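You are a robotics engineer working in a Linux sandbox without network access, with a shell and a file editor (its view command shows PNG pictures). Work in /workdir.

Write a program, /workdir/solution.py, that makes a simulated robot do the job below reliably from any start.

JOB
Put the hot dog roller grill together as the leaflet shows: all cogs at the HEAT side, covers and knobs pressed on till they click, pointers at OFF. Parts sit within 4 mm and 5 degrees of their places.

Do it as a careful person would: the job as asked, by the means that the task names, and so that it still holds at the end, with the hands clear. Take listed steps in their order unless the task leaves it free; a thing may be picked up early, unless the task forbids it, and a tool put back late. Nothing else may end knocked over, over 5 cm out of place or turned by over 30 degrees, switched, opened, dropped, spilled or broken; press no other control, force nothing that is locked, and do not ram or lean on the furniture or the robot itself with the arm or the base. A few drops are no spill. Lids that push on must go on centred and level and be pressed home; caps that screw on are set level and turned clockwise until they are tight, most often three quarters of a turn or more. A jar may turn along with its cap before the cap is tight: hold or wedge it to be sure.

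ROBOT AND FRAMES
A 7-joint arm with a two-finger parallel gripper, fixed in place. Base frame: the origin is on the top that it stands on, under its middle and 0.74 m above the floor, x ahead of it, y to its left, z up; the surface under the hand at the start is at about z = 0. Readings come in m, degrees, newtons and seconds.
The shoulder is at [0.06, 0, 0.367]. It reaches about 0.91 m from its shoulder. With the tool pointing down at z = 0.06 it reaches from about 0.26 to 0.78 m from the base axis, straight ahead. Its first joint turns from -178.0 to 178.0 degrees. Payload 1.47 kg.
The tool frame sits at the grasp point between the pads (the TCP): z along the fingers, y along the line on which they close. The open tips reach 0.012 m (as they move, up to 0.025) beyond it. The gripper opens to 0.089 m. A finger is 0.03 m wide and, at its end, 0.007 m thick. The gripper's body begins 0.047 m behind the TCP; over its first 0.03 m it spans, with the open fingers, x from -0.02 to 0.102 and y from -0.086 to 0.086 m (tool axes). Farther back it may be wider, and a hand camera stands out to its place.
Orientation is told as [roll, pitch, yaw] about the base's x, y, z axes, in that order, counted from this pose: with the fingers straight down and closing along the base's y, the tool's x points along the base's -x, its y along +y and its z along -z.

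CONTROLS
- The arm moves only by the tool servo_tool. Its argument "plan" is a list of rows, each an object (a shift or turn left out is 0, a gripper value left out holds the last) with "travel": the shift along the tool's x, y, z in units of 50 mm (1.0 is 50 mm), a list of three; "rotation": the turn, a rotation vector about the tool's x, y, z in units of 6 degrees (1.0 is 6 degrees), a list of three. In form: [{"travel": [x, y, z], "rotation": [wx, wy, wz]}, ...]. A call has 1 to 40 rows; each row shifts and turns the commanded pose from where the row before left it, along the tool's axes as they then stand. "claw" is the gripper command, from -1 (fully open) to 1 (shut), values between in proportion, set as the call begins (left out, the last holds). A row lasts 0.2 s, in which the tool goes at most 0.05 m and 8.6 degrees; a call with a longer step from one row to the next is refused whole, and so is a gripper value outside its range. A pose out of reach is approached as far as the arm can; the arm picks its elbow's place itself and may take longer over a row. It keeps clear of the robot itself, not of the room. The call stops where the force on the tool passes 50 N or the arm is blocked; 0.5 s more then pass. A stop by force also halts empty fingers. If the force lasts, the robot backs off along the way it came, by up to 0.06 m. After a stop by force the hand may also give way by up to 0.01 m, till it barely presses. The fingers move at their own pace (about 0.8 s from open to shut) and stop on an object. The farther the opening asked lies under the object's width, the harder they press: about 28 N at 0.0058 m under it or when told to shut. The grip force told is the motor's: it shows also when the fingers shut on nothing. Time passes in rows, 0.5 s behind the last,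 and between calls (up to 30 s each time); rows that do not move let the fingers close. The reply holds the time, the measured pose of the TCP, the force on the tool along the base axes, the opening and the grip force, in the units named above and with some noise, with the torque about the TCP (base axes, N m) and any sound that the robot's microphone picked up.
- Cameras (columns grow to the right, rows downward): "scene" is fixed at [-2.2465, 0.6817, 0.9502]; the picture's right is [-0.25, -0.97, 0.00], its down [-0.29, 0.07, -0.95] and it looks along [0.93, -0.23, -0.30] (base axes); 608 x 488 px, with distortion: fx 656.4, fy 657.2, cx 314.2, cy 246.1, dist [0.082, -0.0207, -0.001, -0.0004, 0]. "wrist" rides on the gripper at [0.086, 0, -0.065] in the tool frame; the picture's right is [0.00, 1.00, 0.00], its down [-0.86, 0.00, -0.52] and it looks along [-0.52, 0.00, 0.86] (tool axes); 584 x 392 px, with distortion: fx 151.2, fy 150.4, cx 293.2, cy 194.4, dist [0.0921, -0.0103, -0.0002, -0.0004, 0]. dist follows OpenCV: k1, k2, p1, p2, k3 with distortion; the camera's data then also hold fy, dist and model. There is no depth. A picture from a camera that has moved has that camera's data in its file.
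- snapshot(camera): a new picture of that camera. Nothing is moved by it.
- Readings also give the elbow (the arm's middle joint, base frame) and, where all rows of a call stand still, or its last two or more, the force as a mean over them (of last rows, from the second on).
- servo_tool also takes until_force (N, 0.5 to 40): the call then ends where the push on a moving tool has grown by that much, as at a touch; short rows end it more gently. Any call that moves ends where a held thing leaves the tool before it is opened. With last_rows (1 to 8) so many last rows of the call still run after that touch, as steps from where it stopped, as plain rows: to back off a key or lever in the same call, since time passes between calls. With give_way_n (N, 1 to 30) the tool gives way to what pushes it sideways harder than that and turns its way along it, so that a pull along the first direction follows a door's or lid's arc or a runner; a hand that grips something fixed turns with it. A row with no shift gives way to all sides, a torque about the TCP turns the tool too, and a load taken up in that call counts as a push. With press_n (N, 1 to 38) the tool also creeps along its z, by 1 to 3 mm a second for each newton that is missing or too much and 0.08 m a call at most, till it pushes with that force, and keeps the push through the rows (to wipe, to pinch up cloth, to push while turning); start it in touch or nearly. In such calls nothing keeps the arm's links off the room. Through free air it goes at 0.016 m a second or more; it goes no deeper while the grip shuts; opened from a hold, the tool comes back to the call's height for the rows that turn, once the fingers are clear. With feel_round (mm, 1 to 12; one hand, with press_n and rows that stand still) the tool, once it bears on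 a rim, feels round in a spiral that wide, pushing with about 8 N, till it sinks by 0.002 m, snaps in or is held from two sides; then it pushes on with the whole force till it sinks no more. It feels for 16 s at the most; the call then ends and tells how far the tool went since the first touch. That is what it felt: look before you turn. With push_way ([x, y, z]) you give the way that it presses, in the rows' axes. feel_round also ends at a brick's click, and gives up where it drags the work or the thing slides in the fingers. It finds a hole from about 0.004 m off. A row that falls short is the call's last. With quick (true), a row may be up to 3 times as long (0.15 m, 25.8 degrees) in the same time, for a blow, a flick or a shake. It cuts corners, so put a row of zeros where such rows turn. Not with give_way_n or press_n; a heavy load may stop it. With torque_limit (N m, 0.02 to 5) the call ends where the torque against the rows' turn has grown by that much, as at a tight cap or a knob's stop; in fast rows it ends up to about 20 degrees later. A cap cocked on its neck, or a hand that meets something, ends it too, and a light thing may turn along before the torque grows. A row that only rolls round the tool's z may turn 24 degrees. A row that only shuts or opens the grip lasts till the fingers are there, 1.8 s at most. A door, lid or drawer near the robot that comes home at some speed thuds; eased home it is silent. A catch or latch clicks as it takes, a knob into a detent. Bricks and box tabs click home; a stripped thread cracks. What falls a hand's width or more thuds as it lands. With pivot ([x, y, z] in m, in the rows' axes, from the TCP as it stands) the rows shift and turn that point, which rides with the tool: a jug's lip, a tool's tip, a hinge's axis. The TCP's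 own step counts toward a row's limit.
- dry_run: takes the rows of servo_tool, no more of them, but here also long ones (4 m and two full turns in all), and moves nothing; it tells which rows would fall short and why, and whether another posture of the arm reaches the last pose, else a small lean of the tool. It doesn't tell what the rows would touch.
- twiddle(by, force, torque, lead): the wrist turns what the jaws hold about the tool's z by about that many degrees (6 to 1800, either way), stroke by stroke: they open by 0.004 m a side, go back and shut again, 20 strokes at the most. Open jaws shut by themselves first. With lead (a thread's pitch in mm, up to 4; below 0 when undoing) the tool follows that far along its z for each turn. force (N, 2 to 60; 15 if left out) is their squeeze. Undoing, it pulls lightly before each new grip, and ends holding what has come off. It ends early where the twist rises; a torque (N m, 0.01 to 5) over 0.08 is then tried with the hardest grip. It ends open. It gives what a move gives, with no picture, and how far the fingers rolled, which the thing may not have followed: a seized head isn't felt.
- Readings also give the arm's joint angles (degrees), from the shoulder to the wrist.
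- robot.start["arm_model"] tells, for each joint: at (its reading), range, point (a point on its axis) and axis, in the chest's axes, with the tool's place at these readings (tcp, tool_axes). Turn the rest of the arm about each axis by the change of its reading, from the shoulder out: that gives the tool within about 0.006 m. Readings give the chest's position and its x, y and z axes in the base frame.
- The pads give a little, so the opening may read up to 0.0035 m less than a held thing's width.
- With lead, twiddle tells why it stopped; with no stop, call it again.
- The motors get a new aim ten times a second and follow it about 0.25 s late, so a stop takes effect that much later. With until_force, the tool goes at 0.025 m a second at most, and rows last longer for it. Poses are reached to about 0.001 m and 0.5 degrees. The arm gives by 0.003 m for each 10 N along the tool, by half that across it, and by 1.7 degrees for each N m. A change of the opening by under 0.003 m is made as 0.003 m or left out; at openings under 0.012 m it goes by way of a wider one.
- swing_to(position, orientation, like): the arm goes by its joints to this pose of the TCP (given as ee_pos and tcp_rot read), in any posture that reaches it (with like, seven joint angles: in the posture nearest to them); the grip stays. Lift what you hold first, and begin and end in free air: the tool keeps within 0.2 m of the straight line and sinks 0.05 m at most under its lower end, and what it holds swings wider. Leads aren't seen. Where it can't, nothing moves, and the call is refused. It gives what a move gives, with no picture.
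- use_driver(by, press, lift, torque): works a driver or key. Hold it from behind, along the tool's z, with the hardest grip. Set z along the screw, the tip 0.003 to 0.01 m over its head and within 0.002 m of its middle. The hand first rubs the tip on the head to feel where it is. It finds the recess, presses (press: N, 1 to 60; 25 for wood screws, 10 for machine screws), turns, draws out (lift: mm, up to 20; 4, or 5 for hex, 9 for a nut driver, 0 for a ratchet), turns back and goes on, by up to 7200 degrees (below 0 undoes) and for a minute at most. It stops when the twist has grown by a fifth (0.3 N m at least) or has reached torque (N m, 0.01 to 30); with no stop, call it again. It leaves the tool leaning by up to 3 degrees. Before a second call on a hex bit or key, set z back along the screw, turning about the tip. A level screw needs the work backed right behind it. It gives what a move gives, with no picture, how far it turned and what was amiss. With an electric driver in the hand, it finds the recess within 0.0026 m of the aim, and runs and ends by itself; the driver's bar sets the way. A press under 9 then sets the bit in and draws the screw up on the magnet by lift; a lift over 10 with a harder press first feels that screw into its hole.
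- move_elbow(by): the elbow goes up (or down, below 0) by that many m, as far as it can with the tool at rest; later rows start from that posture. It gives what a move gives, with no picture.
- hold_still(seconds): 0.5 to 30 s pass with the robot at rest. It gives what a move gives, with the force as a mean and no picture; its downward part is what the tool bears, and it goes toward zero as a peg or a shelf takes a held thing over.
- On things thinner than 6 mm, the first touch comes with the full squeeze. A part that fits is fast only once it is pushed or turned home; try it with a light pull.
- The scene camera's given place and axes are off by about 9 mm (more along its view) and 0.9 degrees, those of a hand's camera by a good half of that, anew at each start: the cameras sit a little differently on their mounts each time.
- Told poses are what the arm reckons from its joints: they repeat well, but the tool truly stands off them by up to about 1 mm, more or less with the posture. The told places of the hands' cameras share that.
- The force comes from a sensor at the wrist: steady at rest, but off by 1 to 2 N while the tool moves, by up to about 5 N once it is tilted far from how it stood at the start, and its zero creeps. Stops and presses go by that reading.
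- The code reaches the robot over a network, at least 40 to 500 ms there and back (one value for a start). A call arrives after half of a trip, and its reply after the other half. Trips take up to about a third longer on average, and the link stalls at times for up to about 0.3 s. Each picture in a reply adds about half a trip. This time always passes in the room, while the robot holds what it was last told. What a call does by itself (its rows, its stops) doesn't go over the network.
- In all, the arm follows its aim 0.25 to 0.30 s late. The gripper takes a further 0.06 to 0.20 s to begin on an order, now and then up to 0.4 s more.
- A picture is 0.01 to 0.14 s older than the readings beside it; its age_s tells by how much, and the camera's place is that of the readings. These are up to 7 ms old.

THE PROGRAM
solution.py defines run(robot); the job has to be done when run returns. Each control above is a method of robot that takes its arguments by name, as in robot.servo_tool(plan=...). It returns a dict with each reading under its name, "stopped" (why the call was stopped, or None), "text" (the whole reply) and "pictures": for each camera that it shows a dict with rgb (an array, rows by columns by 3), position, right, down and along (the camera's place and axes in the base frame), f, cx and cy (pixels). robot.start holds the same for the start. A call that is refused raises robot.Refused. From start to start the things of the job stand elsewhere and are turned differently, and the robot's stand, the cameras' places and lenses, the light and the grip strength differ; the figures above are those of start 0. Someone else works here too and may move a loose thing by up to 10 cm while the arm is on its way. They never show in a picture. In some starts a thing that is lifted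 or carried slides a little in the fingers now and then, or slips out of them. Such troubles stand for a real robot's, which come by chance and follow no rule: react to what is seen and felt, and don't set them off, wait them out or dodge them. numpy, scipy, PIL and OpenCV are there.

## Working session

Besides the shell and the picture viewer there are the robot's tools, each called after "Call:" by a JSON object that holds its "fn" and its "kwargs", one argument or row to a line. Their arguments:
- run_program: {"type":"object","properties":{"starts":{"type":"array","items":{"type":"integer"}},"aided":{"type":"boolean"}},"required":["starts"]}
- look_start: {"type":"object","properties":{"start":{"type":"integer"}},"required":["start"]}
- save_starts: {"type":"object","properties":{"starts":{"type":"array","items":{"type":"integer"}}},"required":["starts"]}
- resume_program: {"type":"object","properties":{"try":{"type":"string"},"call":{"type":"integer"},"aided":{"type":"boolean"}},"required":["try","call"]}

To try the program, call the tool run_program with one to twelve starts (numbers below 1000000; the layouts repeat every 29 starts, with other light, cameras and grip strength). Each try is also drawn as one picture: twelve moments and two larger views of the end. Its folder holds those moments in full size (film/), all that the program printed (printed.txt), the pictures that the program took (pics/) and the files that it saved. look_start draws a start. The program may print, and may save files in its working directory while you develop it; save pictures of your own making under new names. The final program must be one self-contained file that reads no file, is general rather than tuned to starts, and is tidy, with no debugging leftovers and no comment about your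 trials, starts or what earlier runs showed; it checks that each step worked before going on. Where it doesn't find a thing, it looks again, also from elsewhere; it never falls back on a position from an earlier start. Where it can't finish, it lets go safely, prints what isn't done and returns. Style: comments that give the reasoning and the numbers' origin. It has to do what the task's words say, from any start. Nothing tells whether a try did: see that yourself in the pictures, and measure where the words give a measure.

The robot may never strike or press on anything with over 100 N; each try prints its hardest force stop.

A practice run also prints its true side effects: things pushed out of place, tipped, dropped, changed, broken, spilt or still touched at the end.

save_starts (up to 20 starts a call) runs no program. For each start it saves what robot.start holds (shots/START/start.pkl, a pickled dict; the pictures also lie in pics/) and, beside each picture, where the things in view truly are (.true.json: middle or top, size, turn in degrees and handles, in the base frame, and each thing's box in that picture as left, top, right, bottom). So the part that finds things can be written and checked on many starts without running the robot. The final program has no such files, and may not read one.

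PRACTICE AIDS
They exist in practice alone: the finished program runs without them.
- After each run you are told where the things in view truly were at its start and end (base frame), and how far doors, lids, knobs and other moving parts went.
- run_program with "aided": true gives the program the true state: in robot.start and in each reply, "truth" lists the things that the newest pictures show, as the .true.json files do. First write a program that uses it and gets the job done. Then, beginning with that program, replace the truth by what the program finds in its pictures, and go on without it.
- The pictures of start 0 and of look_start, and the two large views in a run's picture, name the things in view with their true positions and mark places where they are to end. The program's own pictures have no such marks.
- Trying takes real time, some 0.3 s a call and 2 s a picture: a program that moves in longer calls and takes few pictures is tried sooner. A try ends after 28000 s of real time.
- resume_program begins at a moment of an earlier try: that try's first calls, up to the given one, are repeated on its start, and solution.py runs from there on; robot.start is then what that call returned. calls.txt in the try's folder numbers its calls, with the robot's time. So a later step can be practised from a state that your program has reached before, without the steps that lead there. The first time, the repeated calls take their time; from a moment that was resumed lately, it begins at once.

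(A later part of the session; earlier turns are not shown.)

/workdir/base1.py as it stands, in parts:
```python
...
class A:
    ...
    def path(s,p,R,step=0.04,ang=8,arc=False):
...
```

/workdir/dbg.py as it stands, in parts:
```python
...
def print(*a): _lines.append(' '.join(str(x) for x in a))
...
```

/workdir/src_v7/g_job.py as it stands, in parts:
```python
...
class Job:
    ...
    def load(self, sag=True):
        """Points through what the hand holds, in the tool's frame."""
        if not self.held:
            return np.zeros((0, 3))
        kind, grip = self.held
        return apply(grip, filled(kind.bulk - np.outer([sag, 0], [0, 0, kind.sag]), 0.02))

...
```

```bash
cd /workdir; cat src/c_models.py
```

```text
# ---------------------------------------------------------------- the grill
# Its frame: on the table under its middle, x toward SPEED, y toward the rear.
# All sizes (mm) were measured in calibrated pictures from the wrist camera.

GRILL_WALLS = [box((s * 105, s * 134), (-73, 133), (0, 99)) for s in (-1, 1)]
GRILL_BODY = box((-135, 135), (-134, 134), (0, 50))
# The walls with their steel bearing blocks, and the pins for the covers.
GRILL_SOLIDS = ([GRILL_BODY] + [box((s * 102, s * 135), (-74, 134), (0, 100)) for s in (-1, 1)]
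                + [box((x - 4, x + 4), (y - 4, y + 4), (100, 109))
                   for x in (-120, 120) for y in (-62, 122)])


def grill_edges(to_camera):
    """Borders of the red paint, which lies to the left of each edge."""
    x, y, _ = inv(to_camera)[:3, 3] / MM
    edges = [[(-100, -77, 50.4), (100, -77, 50.4)],         # the cream panel
             [(126, -130.9, 50.4), (-126, -130.9, 50.4)]]
    if y < 125:                                             # the floor's rear edge
        edges.append([(100, 133.2, 48.7), (-100, 133.2, 48.7)])
    for s in (-1, 1):
        side = [[(128, -80, 50.4), (128, -128, 50.4)]]      # the panel's end
        # steel beside red on the wall's top, between the slots
        side += [[(120.3, k + 9, 100.2), (120.3, k - 9, 100.2)] for k in (-24, 12, 48, 84)]
        if s * x < 125:                                     # outer edges, as outlines only
            side += [[(134.3, -130, 48.7), (134.3, -80, 48.7)],
                     [(134.6, -70, 100.2), (134.6, 130, 100.2)]]
        edges += list((np.array(side) * [s, 1, 1])[:, ::s])
    return [('green', np.array(edges, float) * MM, 3 * MM, GRILL_WALLS)]


# ---------------------------------------------------------------- the parts
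# A part's frame has its origin in the middle of its underside (a roller's on its
# axis) and x along its length (a knob's along its pointer, a roller's away from its cog).

DOWN = np.diag([-1.0, 1.0, -1.0, 1.0])      # the tool at orientation [0, 0, 0]
TIP = 0.025         # the tips' reach beyond the TCP at openings of up to 40 mm


def pinch(x, y, z, pitch):
    """The tool with its tips at a point (mm), closing along y, its camera toward -x.
    A pitch (degrees) above 0 raises the camera."""
    return frame(x * MM, y * MM, z * MM) @ tilt(about_y=pitch) @ frame(z=TIP) @ DOWN


def corner_drop(pitch):
    """How much lower (mm) a pitch brings the corner of a 30 mm wide finger."""
    return 15 * abs(np.sin(np.radians(pitch)))


def along_x(radius, x0, x1):
    """Corners of a cylinder (mm) round the x axis."""
    return np.vstack([ring(radius, x, n=24) for x in (x0, x1)])[:, [2, 0, 1]]


class Part:
    """What all kinds of parts share. Each kind gives:
    size        its footprint (m), and bulk, a box round it;
    rest        the height of its origin on the maps, and heights, where it may truly lie;
    top         the height over its origin at which fingertips can press on it;
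    width       what the fingers hold; opening and release, how far they open to take it and
                to let it go;
    hover       how far over its place it is sure to be free, and seated, how far down it must
                get to have found its pins, slots or guides;
    grasps()    (tool pose in its frame, cost);
    likenesses  turns after which it looks the same;
    edges(M)    its model for fit(); likely is the least share of good edges that it shows;
    ranges      where search() looks for it, and slips and slide, how it can move in the fingers.
    """
    rest, heights = 0.0, (0.0,)
    black, clicks, sag = False, False, 0.0
    anchor, freedom = (0, 0, 0.009), (5, 5, 5, 10, 5, 5)
    likely = 0.7
    ranges = {0: (10, 2), 1: (8, 2), 5: (3, 1.5)}
    likenesses = [np.eye(4)]

    def middle(self, pose):
        return apply(pose, self.bulk.mean(0))

    def layer(self, ground):
        return ground.solid * (ground.dark if self.black else 1 - ground.red)

    def lie(self, x, y, floor, turn):
        """Its pose on a floor, turned so, with its middle over x, y."""
        pose = frame(x, y) @ turn @ frame(*-self.bulk.mean(0))
        return raised(pose, floor - apply(pose, self.body)[:, 2].min())

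    def foot(self, pose):
        """The point under its middle that is as high as its lowest one."""
        return *self.middle(pose)[:2], apply(pose, self.body)[:, 2].min()

    def span(self, grasp):
        return self.width

    def guesses(self, pose, views, screens):
        """Full poses for a footprint that was found on a map."""
        return [pose]

    @property
    def models(self):
        """Its edges as seen before the table, and those for other backgrounds if they differ."""
        return [self.edges]

    def plausible(self, pose, views, screens):
        return True

    def refine(self, pose, views, screens):
        return pose

    def in_hand(self, view, pose, screens):
        """Its pose in the fingers, in which it can slide but not move across."""
        pose = search([view], self.edges, pose, self.slips, screens, view.tool)[0]
        return fit([view], self.edges, pose, self.slide, screens=screens, axes=view.tool)

    def as_fitted(self, view, pose, screens):
        """Where it is after it was let go at a pose on the grill; None if that can't be seen."""
        return pose


class Pan(Part):
    name = 'drip pan'
    size, bulk = (0.16, 0.16), box((-80, 80), (-80, 80), (0, 18))
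    yaws = np.arange(0, 90, 5)
    width, opening, release = 0.003, 0.024, 0.014
    hover, seated, top = 0.03, 0.009, 0.001
    slips, slide = {}, (1, 0, 0, 0, 0, 0)
    sag, likely = 0.02, 0.6
    likenesses = [frame(yaw=a) for a in (0, 90, 180, 270)]
    # The outside of the wall mirrors its surroundings, so the rim makes the outline.
    rim = np.vstack([ring(9, 18, 71 * sx, 71 * sy, n=16)[4 * k + np.arange(5) - 16]
                     for k, (sx, sy) in enumerate([(1, 1), (-1, 1), (-1, -1), (1, -1)])])

    body = corners(bulk)
    coarse = {0: (60, 4), 1: (60, 4), 5: (20, 4)}
    fine = {0: (6, 3), 1: (6, 3), 2: (15, 5), 3: (12, 4), 4: (12, 4)}

    def edges(self, to_camera):
        return [('tint', loop(self.rim), 3 * MM, [])]

    def seeds(self, spot, views, screens):
        leans = [(0, 0), (20, 0), (-20, 0), (0, 20), (0, -20)]
        return [spot @ frame(yaw=yaw) @ tilt(*lean) for yaw in (0, 45) for lean in leans]

    def in_hand(self, view, pose, screens):
        # Its far side sags, and comes level again when it is set down.
        far = [(view.tool, box((-200, 200), (s * 70, s * 200), (-30, 80))) for s in (-1, 1)]
        return super().in_hand(view, pose, screens + far)

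    def as_fitted(self, view, pose, screens):
        # Before the dark paint its outline reads a pixel too large, which the height takes up.
        found, share = locate(self, [view], pose, screens, height=2)
        return at_height(found, pose[2, 3]) if share > 0.6 else None

    def grasps(self):
        # By the middle of a wall, with the tips just higher than the 4 mm guides.
        return [(frame(0, 0.0785, 0, spin) @ pinch(0, 0, 5.5 + corner_drop(pitch), pitch), 0)
                for spin in (0, 180) for pitch in (0, -12, 12)]


class Roller(Part):
    name = 'roller'
    size, bulk = (0.2, 0.023), box((-119, 119), (-13, 13), (-13, 13))
    yaws = np.arange(0, 180, 4)
    rest, heights = 0.019, (0.0135, 0.024)      # on the table, in the cradle
    likely = 0.4
    ranges = {0: (22.5, 2.5), 1: (8, 2), 5: (4, 2)}
    anchor, freedom = (-0.0955, 0, 0), (5, 5, 5, 0, 5, 5)
    coarse = {1: (4, 4), 2: (8, 4), 4: (12, 3), 5: (10, 2)}
    fine = {0: (9, 3), 1: (4, 2), 2: (9, 3), 4: (4, 2), 5: (2, 1)}
    width, opening, release = 0.023, 0.036, 0.028
    hover, seated, top = 0.034, 0.008, 0.0115
    likenesses = [tilt(about_x=a) for a in range(-35, 36, 5)]
    # The barrel's radius is 11.5 mm and the axles' 4, but their flanks mirror the table.
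    barrel, cog = along_x(10, -90, 99), along_x(15.3, -101, -90)
    axles = [along_x(3.2, 100, 117), along_x(3.2, -117, -101)]
    body = along_x(13.5, -100, 100)
    barrel_box, cog_box = box((-89, 99), (-9, 9), (-9, 9)), box((-103, -88), (-13, 13), (-13, 13))

    def edges(self, to_camera):
        groups = [('tint', outline(self.barrel, to_camera), 3 * MM, [self.cog_box]),
                  ('red', outline(self.cog, to_camera), 1.5 * MM, [self.barrel_box])]
        roots = [box((-103, 102), (-11, 11), (-11, 11))]
        return groups + [('tint', outline(a, to_camera), 1.5 * MM, roots) for a in self.axles]

    def contour(self, to_camera):
        steel = [along_x(11.5, -90, 100), along_x(4, 100, 118), along_x(4, -118, -101)]
        roots = [box((-103, 102), (-11, 11), (-11, 11))]
        return [self.edges(to_camera)[1]] + [('any', outline(part, to_camera), 3 * MM, own)
                                             for part, own in zip(steel, ([self.cog_box], roots, roots))]

    @property
    def models(self):
        return [self.edges, self.contour]

    def seeds(self, spot, views, screens):
        return [spot @ frame(z=-0.006, yaw=yaw) @ tilt(about_y=pitch) @ frame(0.0955)
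                for yaw in range(0, 360, 20) for pitch in (-27, 0, 27)]

    def layer(self, ground):
        return super().layer(ground) * (1 - 0.5 * ground.dark)

    def guesses(self, pose, views, screens):
        return [pose, pose @ frame(yaw=180)]

    @staticmethod
    def crest(view, pose, xs, radius=11.5):
        """Points across the side that faces a camera, at places (mm) along the axis."""
        facing = np.radians(heading(apply(inv(pose), view.eye[:3, 3])[1:]) + np.arange(-45, 46, 5))
        return apply(pose, MM * np.array(
            [[(x, radius * np.cos(a), radius * np.sin(a)) for a in facing] for x in xs]))

    def plausible(self, pose, views, screens):
        """The cog has about 0.4 of the barrel's brightness beside it, the plain end all of it."""
        right = []
        for xs in ((-96, -83), (94, 83)):
            crests = [(view, self.crest(view, pose, xs)) for view in views]
            light = [v.read('red', P).mean(1) for v, P in crests if v.sees(P, screens).all()]
            if light:
                right.append((np.divide(*np.sum(light, 0)) < 0.67) == (xs[0] < 0))
        return bool(right) and all(right)

    def as_fitted(self, view, pose, screens):
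        return next((T for T in self.guesses(pose, [view], screens)
                     if self.plausible(T, [view], screens)), None)

    def in_hand(self, view, pose, screens):
        """Along the barrel the picture stays the same, up to its chamfer or the cog, one of
        which is under the camera. Unlike outlines, that needs no plain background."""
        outward = np.sign(apply(inv(pose), view.eye[:3, 3])[0])
        s = np.arange(-18, 14, 0.1)
        light = view.read('red', self.crest(view, pose, outward * (s + (99.6 if outward > 0 else 89.3))))
        change = abs(gaussian_filter1d(light, 3, axis=0, order=1, mode='nearest')).mean(1)
        # There it changes by over 30 levels a millimetre, and before that by under 10.
        peaks = (change > 1.6) & (change >= np.roll(change, -1))
        if not peaks.any():
            raise Trouble('it does not sit in the fingers as it should')
        return pose @ frame(outward * s[peaks.argmax()] * MM), 1.0

    def grasps(self):
        # Off the middle, which brings the near end under the camera.
        return [(frame(yaw=spin) @ pinch(-off, 0, -depth, pitch), 7 - depth + (off - 16) / 6)
                for spin in (0, 180) for pitch in (0, -10, 12, 24) for depth in (7, 4) for off in (16, 28)]


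class Cover(Part):
    name = 'bearing cover'
    size, bulk = (0.208, 0.03), box((-104, 104), (-15, 15), (0, 16))
    yaws = np.arange(0, 180, 4)
    black = clicks = True
    width, opening, release = 0.03, 0.044, 0.04
    hover, seated, top = 0.018, 0.007, 0.016
    slips, slide = {0: (8, 1), 2: (4, 2), 4: (6, 1)}, (2, 0.3, 2, 0, 1.5, 0.3)
    likenesses = [np.eye(4), frame(yaw=180)]
    coarse = {1: (9, 3), 2: (14, 7), 4: (30, 5), 5: (10, 2.5)}
    fine = {0: (100, 5), 1: (3, 3), 2: (6, 6), 3: (45, 15), 4: (4, 4), 5: (2, 2)}
    holes = np.vstack([loop(ring(4.4, 16, x, n=16)) for x in (-92, 92)])

    body = corners(bulk)

    def edges(self, to_camera):
        facing = inv(to_camera)[2, 3] > 0.04
        return ([('red', outline(self.body, to_camera), 3 * MM, [])]
                + [('red', self.holes, 3 * MM, [])] * int(facing))

    def span(self, grasp):
        return self.width if abs(grasp[1, 1]) > 0.7 else self.top

    def guesses(self, pose, views, screens):
        """After a fall it may lie on its edge."""
        along = frame(yaw=heading(pose[:, 0]))
        other = along @ tilt(about_x=90 * upright(pose))
        return [pose, self.lie(*self.foot(pose), other)]

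    def seeds(self, spot, views, screens):
        return [spot @ frame(yaw=yaw) @ tilt(about_x=roll) @ frame(z=-0.008)
                for yaw in range(0, 180, 20) for roll in (0, 90)]

    def grasps(self):
        # The tips stay 5 mm over its underside, clear of the cogs.
        return [(pinch(-14, 0, 5 + corner_drop(pitch), pitch), 0) for pitch in (0, -10, 10, 20)]


class Knob(Part):
    name = 'control knob'
    size, bulk = (0.028, 0.028), box((-16, 16), (-16, 16), (0, 20))
    yaws = np.array([0])
    ranges = {0: (8, 2), 1: (8, 2)}
    coarse = {0: (8, 2), 1: (8, 2), 2: (16, 4)}
    fine = {2: (4, 2), 3: (20, 10), 4: (20, 10)}
    black = clicks = True
    width, opening, release = 0.03, 0.044, 0.04
    hover, seated, top = 0.05, 0.007, 0.02
    body = np.vstack([ring(15.5, 0), ring(13.7, 20)])
    # The pointer is lighter than what is round it, so its edges run clockwise.
    bar = filled(box((0.3, 12.7), (-1.3, 1.3), (20.4, 20.4)), 0.6 * MM)[::2]
    pointer = loop(np.array([(0, 1.6, 20), (13, 1.6, 20), (13, -1.6, 20), (0, -1.6, 20)]) * MM)

    def shape(self, to_camera):
        return [('red', outline(self.body, to_camera), 2 * MM, [])]

    def edges(self, to_camera):
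        facing = inv(to_camera)[2, 3] > 0.04
        return self.shape(to_camera) + [('red', self.pointer, 2 * MM, [])] * int(facing)

    def guesses(self, pose, views, screens):
        """Upright, with the pointer along the lightest ray on the top. After a fall it may
        stand on its head, or lie on its side, where its taper adds 5 degrees."""
        foot = self.foot(pose)
        pose = search(views, self.shape, self.lie(*foot, np.eye(4)), {0: (10, 1.5), 1: (10, 1.5)}, screens)[0]
        pose = fit(views, self.shape, pose, (2, 2, 0, 0, 0, 0), screens=screens)[0]
        rays = apply(pose, [ring(r, 20, n=120) for r in (5, 7, 9, 11)])
        light = sum(v.read('red', rays).mean(0) for v in views if v.sees(rays, screens).all())
        yield pose @ frame(yaw=3 * np.argmax(light))
        yield self.lie(*foot, tilt(about_y=180))
        for yaw in range(0, 360, 30):
            yield self.lie(*foot, frame(yaw=yaw) @ tilt(about_y=95))

    def seeds(self, spot, views, screens):
        pose = search(views, self.shape, raised(spot, -0.01), self.coarse, screens)[0]
        return [locate(self, views, pose, screens, 5)[0]]

    def pointing(self, view, pose):
        """How many degrees the pointer is turned from a pose, and the share of the top's
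        contrast that this explains. Blur skews the short bar in a slanted view, so a
        blurred bar is fitted to the pixels."""
        mask = np.zeros(view.rgb.shape[:2], np.uint8)
        cv2.fillConvexPoly(mask, view.pixels(apply(pose, ring(11.5, 20))).round().astype(np.int32), 1)
        at, light = np.argwhere(mask)[:, ::-1], view.channels['red'][mask > 0]

        def misfit(p):
            x, y, yaw, blur = p
            uv = view.pixels(apply(pose @ frame(x * MM, y * MM, 0, yaw), self.bar))
            bar = np.exp(-((at[:, None] - uv) ** 2).sum(-1) / (2 * blur ** 2)).sum(1)
            A = np.c_[bar, np.ones(len(at)), at - at.mean(0)]
            return A @ np.linalg.lstsq(A, light, rcond=None)[0] - light

        best = least_squares(misfit, [0, 0, 0, 1.0], x_scale=[1, 1, 5, 0.3])
        return best.x[2], 1 - best.fun.var() / light.var()

    def turns(self, pose, views, screens):
        """The pointer's turn from a pose in each view that shows it well."""
        top = apply(pose, ring(13, 20.5))
        fits = [self.pointing(v, pose) for v in views if v.sees(top, screens).all()]
        return [turn for turn, explained in fits if explained > 0.83]

    def plausible(self, pose, views, screens):
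        return not upright(pose) or bool(self.turns(pose, views, screens))

    def refine(self, pose, views, screens):
        turns = upright(pose) and self.turns(pose, views, screens)
        return pose @ frame(yaw=np.mean(turns)) if turns else pose

    def in_hand(self, view, pose, screens):
        """It slides mainly by turning. From this side its pointer reads only to 3 degrees."""
        turned = self.refine(pose, [view], screens)
        return turned if apart(pose, turned)[1] > 3.5 else pose, 1.0

    def as_fitted(self, view, pose, screens):
        found, share = locate(self, [view], pose, screens)
        print('    fitted', round(share, 2), np.round(self.turns(found, [view], screens), 1))  # DEV
        return self.refine(found, [view], screens) if upright(found) and share > 0.4 else None

    def layer(self, ground):
        """Dark patches that are no longer than a knob seen at a slant."""
        dark = ground.dark.astype(np.float32)
        n = int(0.07 / ground.cell)
        y, x = np.mgrid[-n:n + 1, -n:n + 1] / n
        lines = [(abs(x * np.sin(a) - y * np.cos(a)) < 0.6 / n) & (np.hypot(x, y) < 0.5)
                 for a in np.arange(12) * np.pi / 12]
        long = [cv2.morphologyEx(dark, cv2.MORPH_OPEN, k.astype(np.uint8)) for k in lines]
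        return dark - np.max(long, 0)

    def grasps(self):
        return [(frame(yaw=spin) @ pinch(0, 0, max(z, 2.5 + corner_drop(pitch)), pitch), z / 4)
                for spin in range(0, 360, 5) for pitch in (0, -6, -12, -15, -17, -19, 10, 20, 30)
                for z in ((0, 11) if pitch < 0 else (0,))]


PAN, ROLLER, COVER, KNOB = Pan(), Roller(), Cover(), Knob()


def upright(pose):
    return pose[2, 2] > 0.75


def is_level(pose):
    """Within 4 degrees."""
    return pose[2, 2] > 0.9975


def on_table(kind, pose):
    """Whether a part lies on the table or in the cradle in one of the ways that detect knows."""
    return kind.middle(pose)[2] < 0.026 and (kind is KNOB or abs(pose[2, 0]) < 0.02)


def locate(kind, views, pose, screens, height=0):
    """Settle a part that lies within a centimetre of a pose. Its height is taken as known
    within so many mm: views from one side can't tell it."""
    best = pose, 0.0
    ranges = {**kind.ranges, 2: (height, 5)}
    for guess in kind.guesses(pose, views, screens):
        level = frame(*kind.middle(guess), heading(guess[:, 0]))
        guess = search(views, kind.edges, guess, ranges, screens, level)[0]
        guess, share = fit(views, kind.edges, guess, (5, 5, height, 0, 0, 5), screens=screens, axes=level)
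        # A fallen part shows no mark, so it counts for less.
        share -= 0 if upright(guess) else 0.1
        if share > best[1] and kind.plausible(guess, views, screens):
            best = guess, share
            if share > 0.75 and upright(guess):
                break
    return best


def solidity(kind, pose, ground):
    """How solid the middle of a part's footprint is on a map."""
    core = filled(np.outer([-0.3, 0.3], [*kind.size, 0]), 0.005)
    return ground.read(np.where(ground.seen, ground.solid, 1), kind.middle(pose) + core @ pose[:3, :3].T).mean()


def showing(kind, views, pose, screens, least):
    """The views that show at least some share of a part, the nearest first."""
    marks = apply(pose, filled(kind.bulk, 0.02))
    return sorted((v for v in views if v.sees(marks, screens).mean() > least),
                  key=lambda v: np.linalg.norm(v.eye[:3, 3] - pose[:3, 3]))


def detect(kind, views, ground, screens):
    """Poses of the parts of a kind that lie on a map, with their shares of good edges."""
    found = []
    for x, y, yaw in ground.match(kind.layer(ground), *kind.size, kind.yaws, 12):
        pose = frame(x, y, kind.rest, yaw)
        near = showing(kind, views, pose, screens, 0.55)[:3]
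        if near and solidity(kind, pose, ground) > 0.4:
            pose, share = locate(kind, near, pose, screens, 5 if kind.rest else 0)
            if kind.rest:
                pose = at_height(pose, min(kind.heights, key=lambda z: abs(z - pose[2, 3])))
            if share > kind.likely:
                found.append((pose, share))
    return sorted(found, key=lambda f: -f[1])


def detect_tilted(kind, views, spots, screens):
    """Like detect, for a part that has fallen onto other things at one of some points."""
    found = []
    for model, spot in itertools.product(kind.models, spots):
        tries = [search(views, model, seed, kind.coarse, screens, frame(*spot, heading(seed[:, 0])))
                 for seed in kind.seeds(frame(*spot), views, screens)]
        for pose, _ in sorted(tries, key=lambda t: -t[1])[:3]:
            pose = search(views, model, pose, kind.fine, screens, pose @ frame(*kind.bulk.mean(0)))[0]
            level = frame(*kind.middle(pose), heading(pose[:, 0]))
            pose, share = fit(views, model, pose, kind.freedom, (4, 3, 2, 1.5), screens, level)
            if (len(showing(kind, views, pose, screens, 0.35)) > 1 and kind.middle(pose)[2] > 0.004
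                    and kind.plausible(pose, views, screens)):
                found.append((pose, share))
    return sorted(found, key=lambda f: -f[1])
```

```bash
cd /workdir; python3 -c "
import json
d=json.load(open('start0/pics/000_scene.true.json')) if __import__('os').path.exists('start0/pics/000_scene.true.json') else None
print(json.dumps(d)[:3000] if d else None)
"; ls shots/0 shots/0/pics; python3 -c "
import json,glob
for f in glob.glob('/workdir/shots/0/pics/*wrist*.true.json'):
    print(json.dumps(json.load(open(f)))[:4000])
"
```

```text
None
shots/0:
pics
start.pkl

shots/0/pics:
000_scene.json
000_scene.png
000_scene.true.json
000_wrist.json
000_wrist.png
000_wrist.true.json
{"time_s": 0.0, "things": [{"name": "roller grill", "centre": [0.408, 0.031, 0.055], "size": [0.27, 0.268, 0.109], "yaw": -42.0, "tilt": 0, "foot_top_z": [0.0, 0.109], "box": [122, -15, 352, 225]}, {"name": "drip pan", "centre": [0.491, -0.246, 0.009], "size": [0.16, 0.16, 0.018], "yaw": 132.0, "tilt": 0, "foot_top_z": [0.0, 0.018], "box": [56, 101, 171, 204]}, {"name": "roller", "centre": [0.187, 0.366, 0.024], "size": [0.238, 0.032, 0.032], "yaw": 33.0, "tilt": 3, "foot_top_z": [0.007, 0.04], "box": [485, -19, 518, 32]}, {"name": "roller", "centre": [0.213, 0.326, 0.024], "size": [0.238, 0.032, 0.032], "yaw": -147.0, "tilt": 3, "foot_top_z": [0.007, 0.04], "box": [436, -16, 478, 60]}, {"name": "roller", "centre": [0.238, 0.288, 0.024], "size": [0.238, 0.032, 0.032], "yaw": 33.0, "tilt": 3, "foot_top_z": [0.007, 0.04], "box": [393, -12, 436, 82]}, {"name": "roller", "centre": [0.264, 0.249, 0.024], "size": [0.238, 0.032, 0.032], "yaw": 33.0, "tilt": 3, "foot_top_z": [0.007, 0.04], "box": [353, -10, 403, 102]}, {"name": "roller", "centre": [0.29, 0.208, 0.024], "size": [0.238, 0.032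, 0.032], "yaw": -147.0, "tilt": 3, "foot_top_z": [0.007, 0.04], "box": [314, -8, 376, 119]}, {"name": "bearing cover", "centre": [0.728, -0.168, 0.008], "size": [0.03, 0.208, 0.016], "yaw": 76.0, "tilt": 0, "foot_top_z": [0.0, 0.016], "box": [186, 207, 204, 249]}, {"name": "control knob", "centre": [0.627, -0.308, 0.01], "size": [0.032, 0.032, 0.02], "yaw": 84.0, "tilt": 0, "foot_top_z": [0.0, 0.02], "box": [118, 203, 139, 216]}, {"name": "bearing cover", "centre": [0.836, -0.081, 0.008], "size": [0.03, 0.208, 0.016], "yaw": -142.0, "tilt": 0, "foot_top_z": [0.0, 0.016], "box": [230, 239, 256, 263]}, {"name": "control knob", "centre": [0.576, -0.38, 0.01], "size": [0.032, 0.032, 0.02], "yaw": -129.0, "tilt": 0, "foot_top_z": [0.0, 0.02], "box": [70, 186, 97, 200]}, {"name": "grill leaflet", "centre": [0.616, 0.22, 0.133], "size": [0.42, 0.193, 0.265], "yaw": -45.0, "tilt": 0, "foot_top_z": [0.0, 0.265], "box": [249, 111, 598, 348]}, {"name": "drying cradle", "centre": [0.238, 0.287, 0.012], "size": [0.236, 0.16, 0.024], "yaw": -57.0, "tilt": 0, "foot_top_z": [0.0, 0.024], "box": [300, -17, 490, 105]}]}
```

```bash
cd /workdir; cat dbg.py; cat tr.sh; grep -n "" runs/046_start150/trace.txt | sed -n 1,5p; grep -c "" runs/046_start150/trace.txt; grep -vE "^  #|stock" runs/046_start150/trace.txt | sed -n 1,200p | cut -c1-220
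```

```text
# ==== development only
import pickle as _pk, time as _tm, builtins as _bi
_lines=[]
def print(*a): _lines.append(' '.join(str(x) for x in a))
def wrap(d): return (d+180)%360-180
def _f(v,n=1,s=1): return '['+' '.join(f'{x*s:.{n}f}' for x in v)+']'
class Rec:
    def __init__(s,r):
        s._r=r; s.start=r.start; s.Refused=r.Refused; s.log=[('start',{},r.start)]; s.truth=r.start.get('truth')
    def __getattr__(s,n):
        def f(**k):
            try: out=getattr(s._r,n)(**k)
            except s.Refused as e:
                s.log.append((n,k,str(e))); print(f'  #{len(s.log)-1} {n} REFUSED',e); raise
            s.log.append((n,k,out))
            if out.get('truth'): s.truth=out['truth']
            kk=' '.join(f"{a[:5]}={len(b) if a=='plan' else (round(b,2) if isinstance(b,float) else b)}" for a,b in k.items() if a not in('position','orientation','like'))
            if n=='snapshot': print(f'  #{len(s.log)-1} snap')
            elif 'ee_pos' in out:
                known=('time_s','ee_pos','tcp_rot','force','moment','finger_gap','grasp_force','joint angles','elbow','chest position','chest axes','text','pictures','truth','stopped','mean force')
                st=(out['stopped'] or '').replace('the force on the tool changed by as much as was asked','TOUCH').split('; the commanded')[0]
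                print(f'  #{len(s.log)-1} {n[:5]}',kk,'t%.0f'%out['time_s'],_f(out['ee_pos'],1,1000),_f(out['tcp_rot']),'F'+_f(out['force']),'M'+_f(out['moment'],2),'g%.1f'%(out['finger_gap']*1000),'q'+_f(out['joint angles'],0),st,{a:b for a,b in out.items() if a not in known and not a.startswith(('joints allow','stopped in'))} or '')
            else: print(f'  #{len(s.log)-1} {n}',out.get('text','')[:300])
            return out
        return f
_run=run
def run(robot):
    r=Rec(robot)
    try: _run(r)
    finally:
        _pk.dump(r.log,open('log.pkl','wb'))
        print('cpu',_tm.process_time())
        open('trace.txt','w').write('\n'.join(_lines)+'\n')
def _err(r,kind,pose,axes=None):
    """truth minus estimate, in the part's (or given) axes"""
    T=[t for t in (r.truth or []) if t['name']==kind.name]
    if not T: return ''
    c=apply(pose,kind.bulk.mean(0))
    t=min(T,key=lambda t:np.linalg.norm(np.array(t['centre'])-c))
    R=(pose if axes is None else axes)[:3,:3]
    a=wrap(t['yaw']+(90 if kind in(COVER,KNOB) else 0)-heading(pose[:,0])); per={PAN:90,COVER:180}.get(kind,360); a=(a+per/2)%per-per/2
    return 'TRUE'+_f(R.T@(np.array(t['centre'])-c),1,1000)+f' yaw{a:.1f} tilt{t["tilt"]}'
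def _drop(job):
    arm=job.arm; k,g=job.held; p=(arm.tool@g)[:3,3]; arm.robot.hold_still(seconds=1); arm.look()
    T=sorted([t for t in arm.robot.truth or [] if t['name']==k.name],key=lambda t:np.hypot(*(t['centre']-p)[:2]))
    print('  DROPPED',k.name,'from',_f(p,0,1000),'grill frame',_f(apply(inv(job.room.grill),p),0,1000),[(t['centre'],t['yaw'],t['tilt'],t['foot_top_z']) for t in T[:2]])
def _final(job):
    job.arm.look(); T=job.arm.robot.truth or []
    g=[t for t in T if t['name']=='roller grill']
    if not g: return
    G=frame(*g[0]['centre'][:2],0,g[0]['yaw']); out=[]; bad=0
    for kind,goal in STEPS:
        c=kind.middle(G@goal); C=[t for t in T if t['name']==kind.name]
        if not C: out.append('?'); bad+=1; continue
        t=min(C,key=lambda t:np.linalg.norm(t['centre']-c)); d=(t['centre']-c)*1000
        per={PAN:90,COVER:180}.get(kind,360); a=(t['yaw']-g[0]['yaw']+per/2)%per-per/2
        bad+=np.linalg.norm(d)>3.5 or abs(a)>4 or d[2]>0.9
        out.append(f'{np.linalg.norm(d):.0f}/{a:.0f}')
    print('FINAL','BAD' if bad else 'ok',' '.join(out))
for d in "$@"; do for f in /workdir/runs/$d*/trace.txt; do echo "--- $f"; grep -v -E "^  #|stock" $f | cut -c1-170; grep -E "REFUSED|left the|passed|blocked" $f | cut -c1-260; done; done
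1:== drip pan 1
2:  #1 servo plan=6 t2 [418.0 169.7 400.5] [0.0 0.0 0.0] F[-0.1 -0.1 -0.2] M[0.01 -0.02 0.00] g88.7 q[75 -23 -42 121 -15 77 -141]  
3:  #2 swing  t4 [402.0 162.0 399.8] [-0.1 4.8 -77.5] F[0.0 -0.1 0.0] M[0.01 -0.01 0.00] g88.7 q[26 -20 -3 125 4 74 -80]  
4:  #3 swing  t6 [384.8 154.1 399.7] [0.1 10.0 -154.6] F[-0.1 0.1 0.2] M[0.00 0.00 0.00] g88.7 q[26 -32 -0 137 -0 65 0]  
5:  #4 servo plan=3 t8 [384.8 154.2 399.7] [0.1 10.0 -154.6] F[-0.1 0.2 0.0] M[-0.02 -0.02 -0.01] g88.7 q[26 -32 -0 137 -0 65 0]  
1357
== drip pan 1
first 0.9473684210526315
grill [ 0.3106 -0.0954] -87.1 0.95 [-2.2  6.4 -7.2] [-0.   -0.33 -0.88]
  refind [-0.7 -0.4  0. ] -0.0 1.0 0.99 TRUE[0.0 -0.4 0.0] yaw-0.1 tilt0
  plan fit [0.45 -49.64 0.03 40.25 0.00 0.00] [0.37 -14.07 0.08 73.05 0.00 0.00]
  refind [ 0. -0.  0.] -0.0 1.0 1.0 TRUE[0.0 -0.4 0.0] yaw-0.1 tilt0
  grip [-0.4 -0.   0. ] [ 0.  0. -0.] 0.79 TRUE[0.7 -0.3 0.6] yaw-0.2 tilt1
  route [(0.45, -50, 106), (0.45, -50, 106), (0.45, -50, 175), (0.37, -14, 175)]
Trouble with the drip pan: it slipped out of the fingers.
== drip pan 1
  DROPPED drip pan from [269 -339 75] grill frame [242 -53 75] [([0.274, -0.342, 0.009], -89.0, 0, [0.0, 0.018])]
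  refind grill [-0.   0.1  0. ] 0.99
  survey False [(0.33, -67.0, 80.0), (0.33, -55.0, -100.0), (0.43, -55.0, -100.0), (0.43, -55.0, -10.0)]
    strays [('[275 -341 11]', 0.96, 0), ('[275 -341 11]', 0.96, 0), ('[275 -341 11]', 0.96, 0), ('[276 -341 34]', 0.5, 0), ('[282 -341 42]', 0.41, 0)]
  refind [-0.4  0.6  0. ] 0.0 1.0 0.99 TRUE[-0.2 -1.0 0.0] yaw0.3 tilt0
  plan fit [0.37 -68.36 0.03 20.94 0.00 0.00] [0.37 -14.07 0.08 -106.95 0.00 0.00]
  refind [-0.   0.1  0. ] 0.1 1.0 0.94 TRUE[-0.1 -1.1 0.0] yaw0.2 tilt0
  grip [-0.5 -0.   0. ] [0. 0. 0.] 0.93 TRUE[0.6 -0.5 0.9] yaw0.3 tilt1
  route [(0.37, -68, 106), (0.37, -68, 106), (0.37, -68, 175), (0.37, -14, 175)]
Trouble with the drip pan: it slipped out of the fingers.
== drip pan 1
  DROPPED drip pan from [274 -340 75] grill frame [243 -49 75] [([0.273, -0.341, 0.009], -90.0, 0, [0.0, 0.018])]
  refind grill [0.  0.1 0. ] 0.99
  survey False [(0.37, -62.0, -80.0), (0.47, -62.0, 100.0), (0.37, -50.0, 10.0), (0.47, -50.0, -80.0)]
    strays [('[273 -340 10]', 0.99, 0), ('[273 -340 10]', 0.98, 0), ('[273 -340 10]', 0.98, 0), ('[274 -342 21]', 0.53, 0), ('[282 -341 38]', 0.33, 0)]
  refind [0.4 0.1 0. ] -0.1 1.0 0.98 TRUE[0.2 -1.0 0.0] yaw-0.3 tilt0
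  plan fit [0.37 -68.47 0.03 21.22 0.00 0.00] [0.37 -14.07 0.08 -106.95 0.00 0.00]
  refind [-0.3  0.3  0. ] 0.1 1.0 0.99 TRUE[0.6 -1.3 0.0] yaw-0.4 tilt0
Trouble with the drip pan: it slipped out of the fingers.
== drip pan 1
  DROPPED drip pan from [272 -340 20] grill frame [242 -51 20] [([0.271, -0.34, 0.009], -89.0, 0, [0.0, 0.018])]
  survey False [(0.4, -57.0, -60.0), (0.4, -57.0, 120.0), (0.4, -57.0, 30.0), (0.3, -45.0, -60.0)]
    strays [('[272 -339 10]', 0.99, 0), ('[272 -339 10]', 0.99, 0), ('[272 -339 10]', 0.99, 0), ('[272 -341 34]', 0.53, 0), ('[272 -333 48]', 0.5, 0)]
  refind [-0.2  0.3  0. ] -0.1 1.0 0.99 TRUE[-0.3 -0.9 0.0] yaw0.5 tilt0
  plan fit [0.36 -68.66 0.03 20.81 0.00 0.00] [0.37 -14.07 0.08 -106.95 0.00 0.00]
  refind [-0.1  0.1  0. ] 0.0 1.0 0.97 TRUE[-0.2 -1.0 0.0] yaw0.5 tilt0
  grip [-0.  0.  0.] [ 0.  0. -0.] 0.91 TRUE[0.8 -0.2 0.8] yaw0.4 tilt1
  route [(0.36, -69, 106), (0.36, -69, 106), (0.36, -69, 175), (0.37, -14, 175)]
  grip [1.4 0.  0. ] [-0.  0. -0.] 0.7 TRUE[-0.3 0.3 1.0] yaw0.2 tilt1
  local grill [-0.  -0.1 -0.1] -0.04 1.0 43
  touch at [0.5 0.3 0.1] 0.2
  local grill [0.2 0.2 0.5] 0.01 1.0 254
  RESULT drip pan False [0.6 1.  0. ] -0.2 TRUE[1.1 0.4 0.0] yaw0.1 tilt0
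== roller 2
  refind [ 3.9 -3.2  0. ] -0.0 1.0 0.8 TRUE[-1.5 1.0 0.0] yaw-0.0 tilt3
  sounded -0.1 TRUE[-1.5 1.0 0.1] yaw-0.0 tilt3
  plan fit [0.38 63.34 0.04 47.33 0.00 0.00] [0.37 -16.80 0.10 70.32 0.00 0.00]
  refind [ 0.  -0.1 -0. ] -0.2 1.0 0.72 TRUE[-1.6 1.1 0.1] yaw0.2 tilt3
  grip [0. 0. 0.] [0. 0. 0.] 1.0 TRUE[-0.7 0.1 0.4] yaw0.3 tilt3
  route [(0.38, 63, 86), (0.36, 18, 86), (0.36, 18, 155), (0.35, 3, 155), (0.37, -17, 155)]
  grip [-0.5  0.   0. ] [ 0.  0. -0.] 1.0 TRUE[-0.7 0.4 0.9] yaw0.0 tilt7
  local grill [ 0.3 -0.1  0.2] 0.01 0.95 258
  touch at [-0.5  0.2  0.6] 0.2
  local grill [0.3 0.4 0.3] -0.01 0.96 327
  RESULT roller False [0. 0. 0.] 0.0 TRUE[-0.7 -0.5 0.0] yaw0.1 tilt7
== roller 3
  refind [-0.6  3.3 -0. ] 1.6 1.0 0.85 TRUE[0.6 -1.8 0.0] yaw-0.8 tilt3
  sounded -0.4 TRUE[-0.4 -1.6 0.4] yaw-0.8 tilt3
  plan fit [0.35 58.08 0.04 41.30 0.00 0.00] [0.32 -13.62 0.10 -106.50 0.00 0.00]
  refind [-0.2 -0.1  0. ] -0.6 1.0 0.65 TRUE[-0.1 -1.4 0.4] yaw-0.2 tilt3
  grip [0. 0. 0.] [ 0. -0.  0.] 1.0 TRUE[-1.5 0.3 0.8] yaw-0.3 tilt3
  route [(0.35, 58, 86), (0.35, 40, 86), (0.34, 25, 86), (0.34, 25, 155), (0.32, -14, 155)]
Trouble with the roller: it slipped out of the fingers.
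== roller 3
  DROPPED roller from [311 227 68] grill frame [-322 17 68] [([0.287, 0.236, 0.034], -162.0, 124, [0.006, 0.063]), ([0.255, 0.201, 0.024], 16.0, 3, [0.007, 0.04])]
  refind grill [-0. -0.  0.] 0.99
  survey False [(0.33, 32.0, -30.0), (0.33, 44.0, -120.0), (0.43, 44.0, 60.0), (0.33, 56.0, -120.0)]
    strays [('[268 156 24]', 0.73, 1), ('[268 156 23]', 0.72, 1), ('[268 156 23]', 0.72, 1), ('[255 201 22]', 0.68, 1), ('[256 201 23]', 0.68, 1)]
  refind [-0.2  1.2 -0. ] 0.5 1.0 0.71 TRUE[0.6 -0.9 -1.3] yaw-0.3 tilt124
  sounded -0.6 TRUE[0.2 -1.9 -0.8] yaw-0.3 tilt124
  plan park [0.34 44.75 0.06 26.49 2.01 -0.94] [0.44 28.20 0.03 118.20 0.00 0.00]
  refind [-0.1  0.2 -0. ] 0.0 1.0 0.58 TRUE[0.3 -2.1 -0.8] yaw-0.3 tilt124
Trouble with the roller: the fingers met something.
== roller 3
  survey False [(0.27, 37.0, 80.0), (0.37, 37.0, -10.0), (0.37, 49.0, -100.0), (0.27, 49.0, -100.0)]
  survey True [(0.3, -78.0, 100.0), (0.5, -66.0, 10.0), (0.5, -42.0, -80.0), (0.3, 6.0, 10.0), (0.5, 30.0, 10.0), (0.2, 78.0, -80.0)]
  survey False [(0.33, 35.0, 120.0), (0.33, 47.0, 120.0), (0.33, 47.0, 30.0), (0.33, 47.0, -60.0)]
    strays [('[256 201 25]', 0.74, 1), ('[256 201 25]', 0.73, 1), ('[286 241 33]', 0.62, 1), ('[290 249 15]', 0.61, 1), ('[253 209 28]', 0.57, 1)]
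  refind [0.5 0.5 0. ] 0.3 1.0 0.8 TRUE[-1.3 -0.0 0.0] yaw-0.2 tilt3
  sounded -0.2 TRUE[-1.3 -0.0 0.2] yaw-0.2 tilt3
  plan fit [0.32 51.63 0.04 35.44 0.00 0.00] [0.34 -18.87 0.10 68.25 0.00 0.00]
  refind [-0.1 -0.4  0. ] -0.4 1.0 0.74 TRUE[-1.2 0.4 0.2] yaw0.2 tilt3
Trouble with the roller: the fingers met something.
== roller 3
  survey False [(0.27, 52.0, -30.0), (0.27, 52.0, -120.0), (0.37, 52.0, 60.0), (0.27, 52.0, 60.0)]
  survey True [(0.3, -87.0, 80.0), (0.6, -51.0, -10.0), (0.4, -51.0, -100.0), (0.3, -15.0, -10.0), (0.3, 33.0, 80.0), (0.3, 81.0, -10.0)]
  survey False [(0.33, 38.0, 10.0), (0.33, 38.0, -80.0), (0.33, 38.0, 100.0), (0.33, 50.0, -80.0)]
    strays [('[268 156 24]', 0.7, 1), ('[268 156 24]', 0.7, 1), ('[268 156 24]', 0.7, 1), ('[256 201 25]', 0.68, 1), ('[256 201 25]', 0.68, 1)]
  refind [-0.3  5.   0. ] 3.1 1.0 0.74 TRUE[0.1 -0.3 -4.8] yaw0.4 tilt124
  sounded -4.4 TRUE[0.1 -0.3 -0.3] yaw0.4 tilt124
  plan park [0.31 47.59 0.06 -150.03 0.48 -0.12] [0.51 36.47 0.03 -53.53 0.00 0.00]
  refind [0.5 0.6 0. ] 0.1 1.0 0.49 TRUE[-0.4 -0.9 -0.3] yaw0.3 tilt124
Trouble with the roller: the fingers met something.
== roller 3
  survey False [(0.37, 43.0, -60.0), (0.37, 43.0, 120.0), (0.27, 43.0, 30.0), (0.37, 43.0, 30.0)]
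  survey True [(0.5, -84.0, 60.0), (0.4, -72.0, 60.0), (0.5, -60.0, 60.0), (0.3, -24.0, -30.0), (0.4, 48.0, -30.0), (0.3, 72.0, -30.0)]
  survey False [(0.23, 41.0, -100.0), (0.33, 41.0, -100.0), (0.33, 41.0, -10.0), (0.33, 41.0, 80.0)]
    strays [('[268 156 25]', 0.68, 1), ('[255 201 25]', 0.68, 1), ('[268 155 22]', 0.64, 1), ('[287 242 30]', 0.63, 1), ('[289 242 22]', 0.63, 1)]
  refind [-0.8  0.2 -0. ] -0.1 1.0 0.67 TRUE[0.9 -0.7 -1.8] yaw0.5 tilt124
  sounded -1.1 TRUE[0.1 -0.5 -0.7] yaw0.4 tilt124
  plan park [0.35 44.60 0.06 26.98 -6.92 3.59] [0.43 23.46 0.03 143.46 8.03 5.95]
  refind [-0.5  0.3 -0. ] -0.1 1.0 0.59 TRUE[0.6 -0.8 -0.7] yaw0.5 tilt124
Trouble with the roller: the fingers met something.
== roller 3
  survey False [(0.37, 46.0, 100.0), (0.37, 46.0, -80.0), (0.37, 46.0, 10.0), (0.27, 46.0, 10.0)]
  survey True [(0.5, -69.0, 30.0), (0.3, -69.0, 30.0), (0.6, -45.0, -60.0), (0.3, 15.0, 30.0), (0.4, 39.0, 120.0), (0.3, 63.0, -60.0)]
  survey False [(0.33, 32.0, 60.0), (0.33, 44.0, 60.0), (0.33, 44.0, -30.0), (0.33, 56.0, -120.0)]
    strays [('[268 157 25]', 0.73, 1), ('[268 157 25]', 0.73, 1), ('[268 157 25]', 0.73, 1), ('[268 157 25]', 0.73, 1), ('[268 157 25]', 0.72, 1)]
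  refind [0.4 0.3 0. ] -0.3 1.0 0.66 TRUE[-0.1 0.5 -1.0] yaw0.8 tilt3
  sounded -0.1 TRUE[-0.1 0.5 -0.9] yaw0.8 tilt4
  plan fit [0.28 35.75 0.04 20.52 0.00 0.00] [0.32 -13.62 0.10 -106.50 0.00 0.00]
  refind [-0.  -0.1  0. ] -0.2 1.0 0.63 TRUE[-0.1 0.6 -0.9] yaw0.9 tilt4
  grip [1. 0. 0.] [-0.  0. -0.] 1.0 TRUE[-1.0 0.2 -0.2] yaw-0.1 tilt4
  route [(0.28, 36, 148), (0.29, 24, 148), (0.29, 24, 155), (0.33, -14, 155)]
  grip [-0.1  0.  -0. ] [ 0. -0.  0.] 1.0 TRUE[-1.0 -0.7 1.0] yaw0.4 tilt4
  local grill [0.1 0.3 0.6] -0.01 1.0 206
  touch at [ 0.1 -0.4 -0.4] 0.3
  local grill [0.2 0.1 0.5] 0.02 0.97 334
  RESULT roller False [0. 0. 0.] 0.0 TRUE[0.5 -0.6 0.0] yaw0.1 tilt11
== roller 4
  refind [-0.4  1.4  0. ] -0.6 1.0 0.48 TRUE[-0.8 -1.6 -1.0] yaw0.5 tilt3
  sounded -0.2 TRUE[-0.8 -1.6 -0.8] yaw0.5 tilt3
  plan fit [0.30 44.48 0.04 28.94 0.00 0.00] [0.30 -21.40 0.10 65.72 0.00 0.00]
  refind [ 0.1 -2.4  0. ] 0.1 1.0 0.49 TRUE[-0.9 0.9 -0.8] yaw0.3 tilt3
Trouble with the roller: the fingers met something.
== roller 4
  survey False [(0.27, 37.0, -10.0), (0.27, 37.0, 80.0), (0.27, 49.0, -100.0), (0.27, 49.0, 80.0)]
  survey True [(0.3, -78.0, 100.0), (0.5, -66.0, 10.0), (0.5, -42.0, -80.0), (0.3, 6.0, 10.0), (0.5, 30.0, 10.0), (0.2, 78.0, -80.0)]
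  survey False [(0.33, 35.0, 120.0), (0.33, 35.0, 30.0), (0.33, 47.0, -60.0), (0.33, 47.0, 120.0)]
    strays [('[256 202 24]', 0.63, 1), ('[290 249 16]', 0.63, 1), ('[256 202 23]', 0.62, 1), ('[256 202 23]', 0.62, 1), ('[290 229 36]', 0.59, 1)]
  refind [0.  0.3 0. ] -0.0 1.0 0.71 TRUE[-1.7 0.2 -1.0] yaw0.2 tilt4
  sounded 2.6 TRUE[-1.7 0.2 -3.6] yaw0.2 tilt4
  plan park [0.32 51.31 0.04 35.99 -11.02 1.80] [0.51 36.97 0.03 -52.59 -2.07 -10.98]
  refind [ 0.3 -0.   0. ] -0.1 1.0 0.61 TRUE[-2.1 0.2 -3.6] yaw0.3 tilt4
Trouble with the roller: the fingers met something.
== roller 4
  survey False [(0.27, 40.0, 60.0), (0.27, 52.0, -120.0), (0.37, 52.0, 60.0), (0.27, 64.0, -30.0)]
  survey True [(0.3, -87.0, 80.0), (0.6, -51.0, -10.0), (0.4, -51.0, -100.0), (0.3, -15.0, -10.0), (0.3, 33.0, 80.0), (0.3, 69.0, -10.0)]
  survey False [(0.33, 38.0, 10.0), (0.33, 38.0, -80.0), (0.33, 38.0, 100.0), (0.33, 50.0, -80.0)]
    strays [('[256 202 23]', 0.63, 1), ('[256 202 23]', 0.63, 1), ('[256 202 23]', 0.63, 1), ('[256 202 23]', 0.63, 1), ('[286 241 39]', 0.62, 0)]
  refind [-0.2 -0.5 -0. ] 0.2 1.0 0.46 TRUE[0.2 5.8 -4.7] yaw2.6 tilt101
  sounded -3.3 TRUE[-0.0 5.3 -1.4] yaw2.8 tilt101
  plan park [0.34 45.46 0.06 31.27 0.29 -0.03] [0.49 33.47 0.03 123.47 0.00 0.00]
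  refind [-0.3  5.7  0. ] 3.2 1.0 0.64 TRUE[0.3 -0.4 -1.4] yaw-0.4 tilt101
  grip [0.6 0.  0. ] [ 0. -0. -0.] 1.0 TRUE[-1.0 -0.2 0.3] yaw-0.2 tilt103
  route [(0.34, 45, 93), (0.49, 34, 93), (0.49, 34, 93)]
== roller 4
  refind [ 2.1 -1.4  0. ] 0.4 1.0 0.57 TRUE[-0.9 1.0 0.5] yaw-0.4 tilt101
  sounded 0.4 TRUE[-0.9 1.0 0.1] yaw-0.4 tilt101
  plan fit [0.51 36.58 0.03 -53.86 0.00 0.00] [0.30 -21.40 0.10 65.72 0.00 0.00]
  refind [ 0.3 -0.4 -0. ] 0.0 1.0 0.58 TRUE[-1.2 1.4 0.1] yaw-0.5 tilt101
  grip [-0.2  0.  -0. ] [ 0.  0. -0.] 1.0 TRUE[-1.2 -0.4 0.7] yaw-0.3 tilt99
  route [(0.51, 37, 68), (0.49, 34, 68), (0.49, 34, 155), (0.25, -7, 155), (0.3, -21, 155)]
  grip [-0.4  0.   0. ] [ 0. -0. -0.] 1.0 TRUE[-0.2 0.4 1.0] yaw-0.1 tilt99
  local grill [ 0.1 -0.4  0.5] 0.01 1.0 219
  touch at [ 0.5  0.2 -0. ] 0.3
  local grill [0.2 0.2 0.8] 0.03 1.0 264
  RESULT roller False [0. 0. 0.] 0.0 TRUE[-0.3 -0.6 0.0] yaw0.1 tilt101
== roller 5
  refind [0.7 3.4 0. ] -0.8 1.0 0.72 TRUE[-1.0 0.4 -1.0] yaw-0.3 tilt11
  sounded -1.4 TRUE[-1.0 0.4 0.4] yaw-0.3 tilt11
  plan fit [0.32 52.44 0.04 37.16 -6.04 -7.97] [0.27 -24.55 0.10 62.58 -0.00 -0.00]
  refind [ 0.1 -0.4  0. ] 0.1 1.0 0.64 TRUE[-1.1 0.9 0.4] yaw-0.4 tilt11
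  grip [-0.6 -0.   0. ] [ 0. -0.  0.] 1.0 TRUE[-0.9 -0.3 -1.5] yaw-0.6 tilt13
  draw out [-5. 19.  0.]
  route [(0.34, 55, 148), (0.25, 15, 148), (0.27, -25, 148), (0.27, -25, 149)]
  grip [-0.4 -0.   0. ] [ 0.  0. -0.] 1.0 TRUE[-0.6 0.2 -0.5] yaw0.2 tilt26
  local grill [ 0.3 -0.1  0.3] 0.01 1.0 216
  touch at [ 0.2 -0.2 -0.8] 0.4
  local grill [ 0.2 -0.   0.5] 0.01 1.0 278
  RESULT roller False [0. 0. 0.] 0.0 TRUE[-0.2 -0.6 0.0] yaw0.1 tilt34
== roller 6
  refind [-0.   2.8  0. ] -1.4 1.0 0.61 TRUE[-0.8 -0.2 0.0] yaw-0.0 tilt1
  sounded -1.2 TRUE[-0.8 -0.2 1.2] yaw-0.0 tilt1
  plan fit [0.30 45.31 0.04 30.30 -5.04 -8.63] [0.24 -28.53 0.10 58.59 -0.00 -0.00]
  refind [ 0.  -0.6  0. ] 0.2 1.0 0.55 TRUE[-0.8 0.4 1.2] yaw-0.3 tilt1
  grip [-0.5  0.   0. ] [0. 0. 0.] 1.0 TRUE[-1.4 -0.1 -0.7] yaw-0.2 tilt1
  draw out [10. 17.  0.]
  route [(0.32, 46, 148), (0.27, 20, 148), (0.27, 20, 157), (0.25, 9, 157), (0.24, -29, 157)]
  grip [-0.8  0.  -0. ] [-0.  0.  0.] 1.0 TRUE[-0.4 -0.3 -1.1] yaw0.0 tilt11
  local grill [ 0.  -0.2  0.2] -0.02 1.0 195
  touch at [ 0.1  0.2 -1. ] 0.1
  local grill [-0.4 -0.1  0. ] 0.01 1.0 259
  RESULT roller False [0. 0. 0.] -0.0 TRUE[0.0 -0.7 0.0] yaw0.1 tilt11
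== bearing cover 7
  refind [-0.4  1.   0. ] 0.0 1.0 0.96 TRUE[-0.2 -0.3 0.0] yaw-0.6 tilt0
  plan fit [0.60 -44.34 0.03 24.05 0.00 0.00] [0.29 5.27 0.13 2.40 0.00 0.00]
  refind [0.2 0.1 0. ] -0.0 1.0 0.96 TRUE[-0.4 -0.4 0.0] yaw-0.6 tilt0
  grip [-0.  -0.   0.2] [-0.   0.3  0.1] 0.93 TRUE[-0.5 -0.0 -0.5] yaw-0.6 tilt0
  route [(0.6, -44, 86), (0.57, -41, 86), (0.57, -41, 154), (0.45, -32, 154), (0.29, 5, 154)]
  grip [0.5 0.2 3.7] [-0.   2.5  0.1] 0.59 TRUE[-1.1 -0.2 -3.9] yaw0.3 tilt0
  local grill [ 0.2 -0.2  0.1] 0.01 0.89 54
  touch at [ 0.2  0.4 -0.5] 0.9
  local grill [-1.4  0.   1. ] 0.1 0.74 170
  RESULT bearing cover True [0. 0. 0.] -0.0 TRUE[-0.5 0.1 0.0] yaw0.1 tilt0
== bearing cover 8
  refind [-0.8  0.5  0. ] -0.1 1.0 0.95 TRUE[0.2 0.2 0.0] yaw0.2 tilt0
  plan fit [0.51 -49.08 0.03 39.11 0.00 0.00] [0.37 -35.33 0.13 -38.21 0.00 0.00]
  refind [0.  0.1 0. ] -0.0 1.0 0.96 TRUE[0.2 0.1 0.0] yaw0.2 tilt0
  grip [0.1 0.1 0.7] [ 0.   0.4 -0.1] 0.95 TRUE[-0.4 0.3 -0.8] yaw-0.0 tilt0
```

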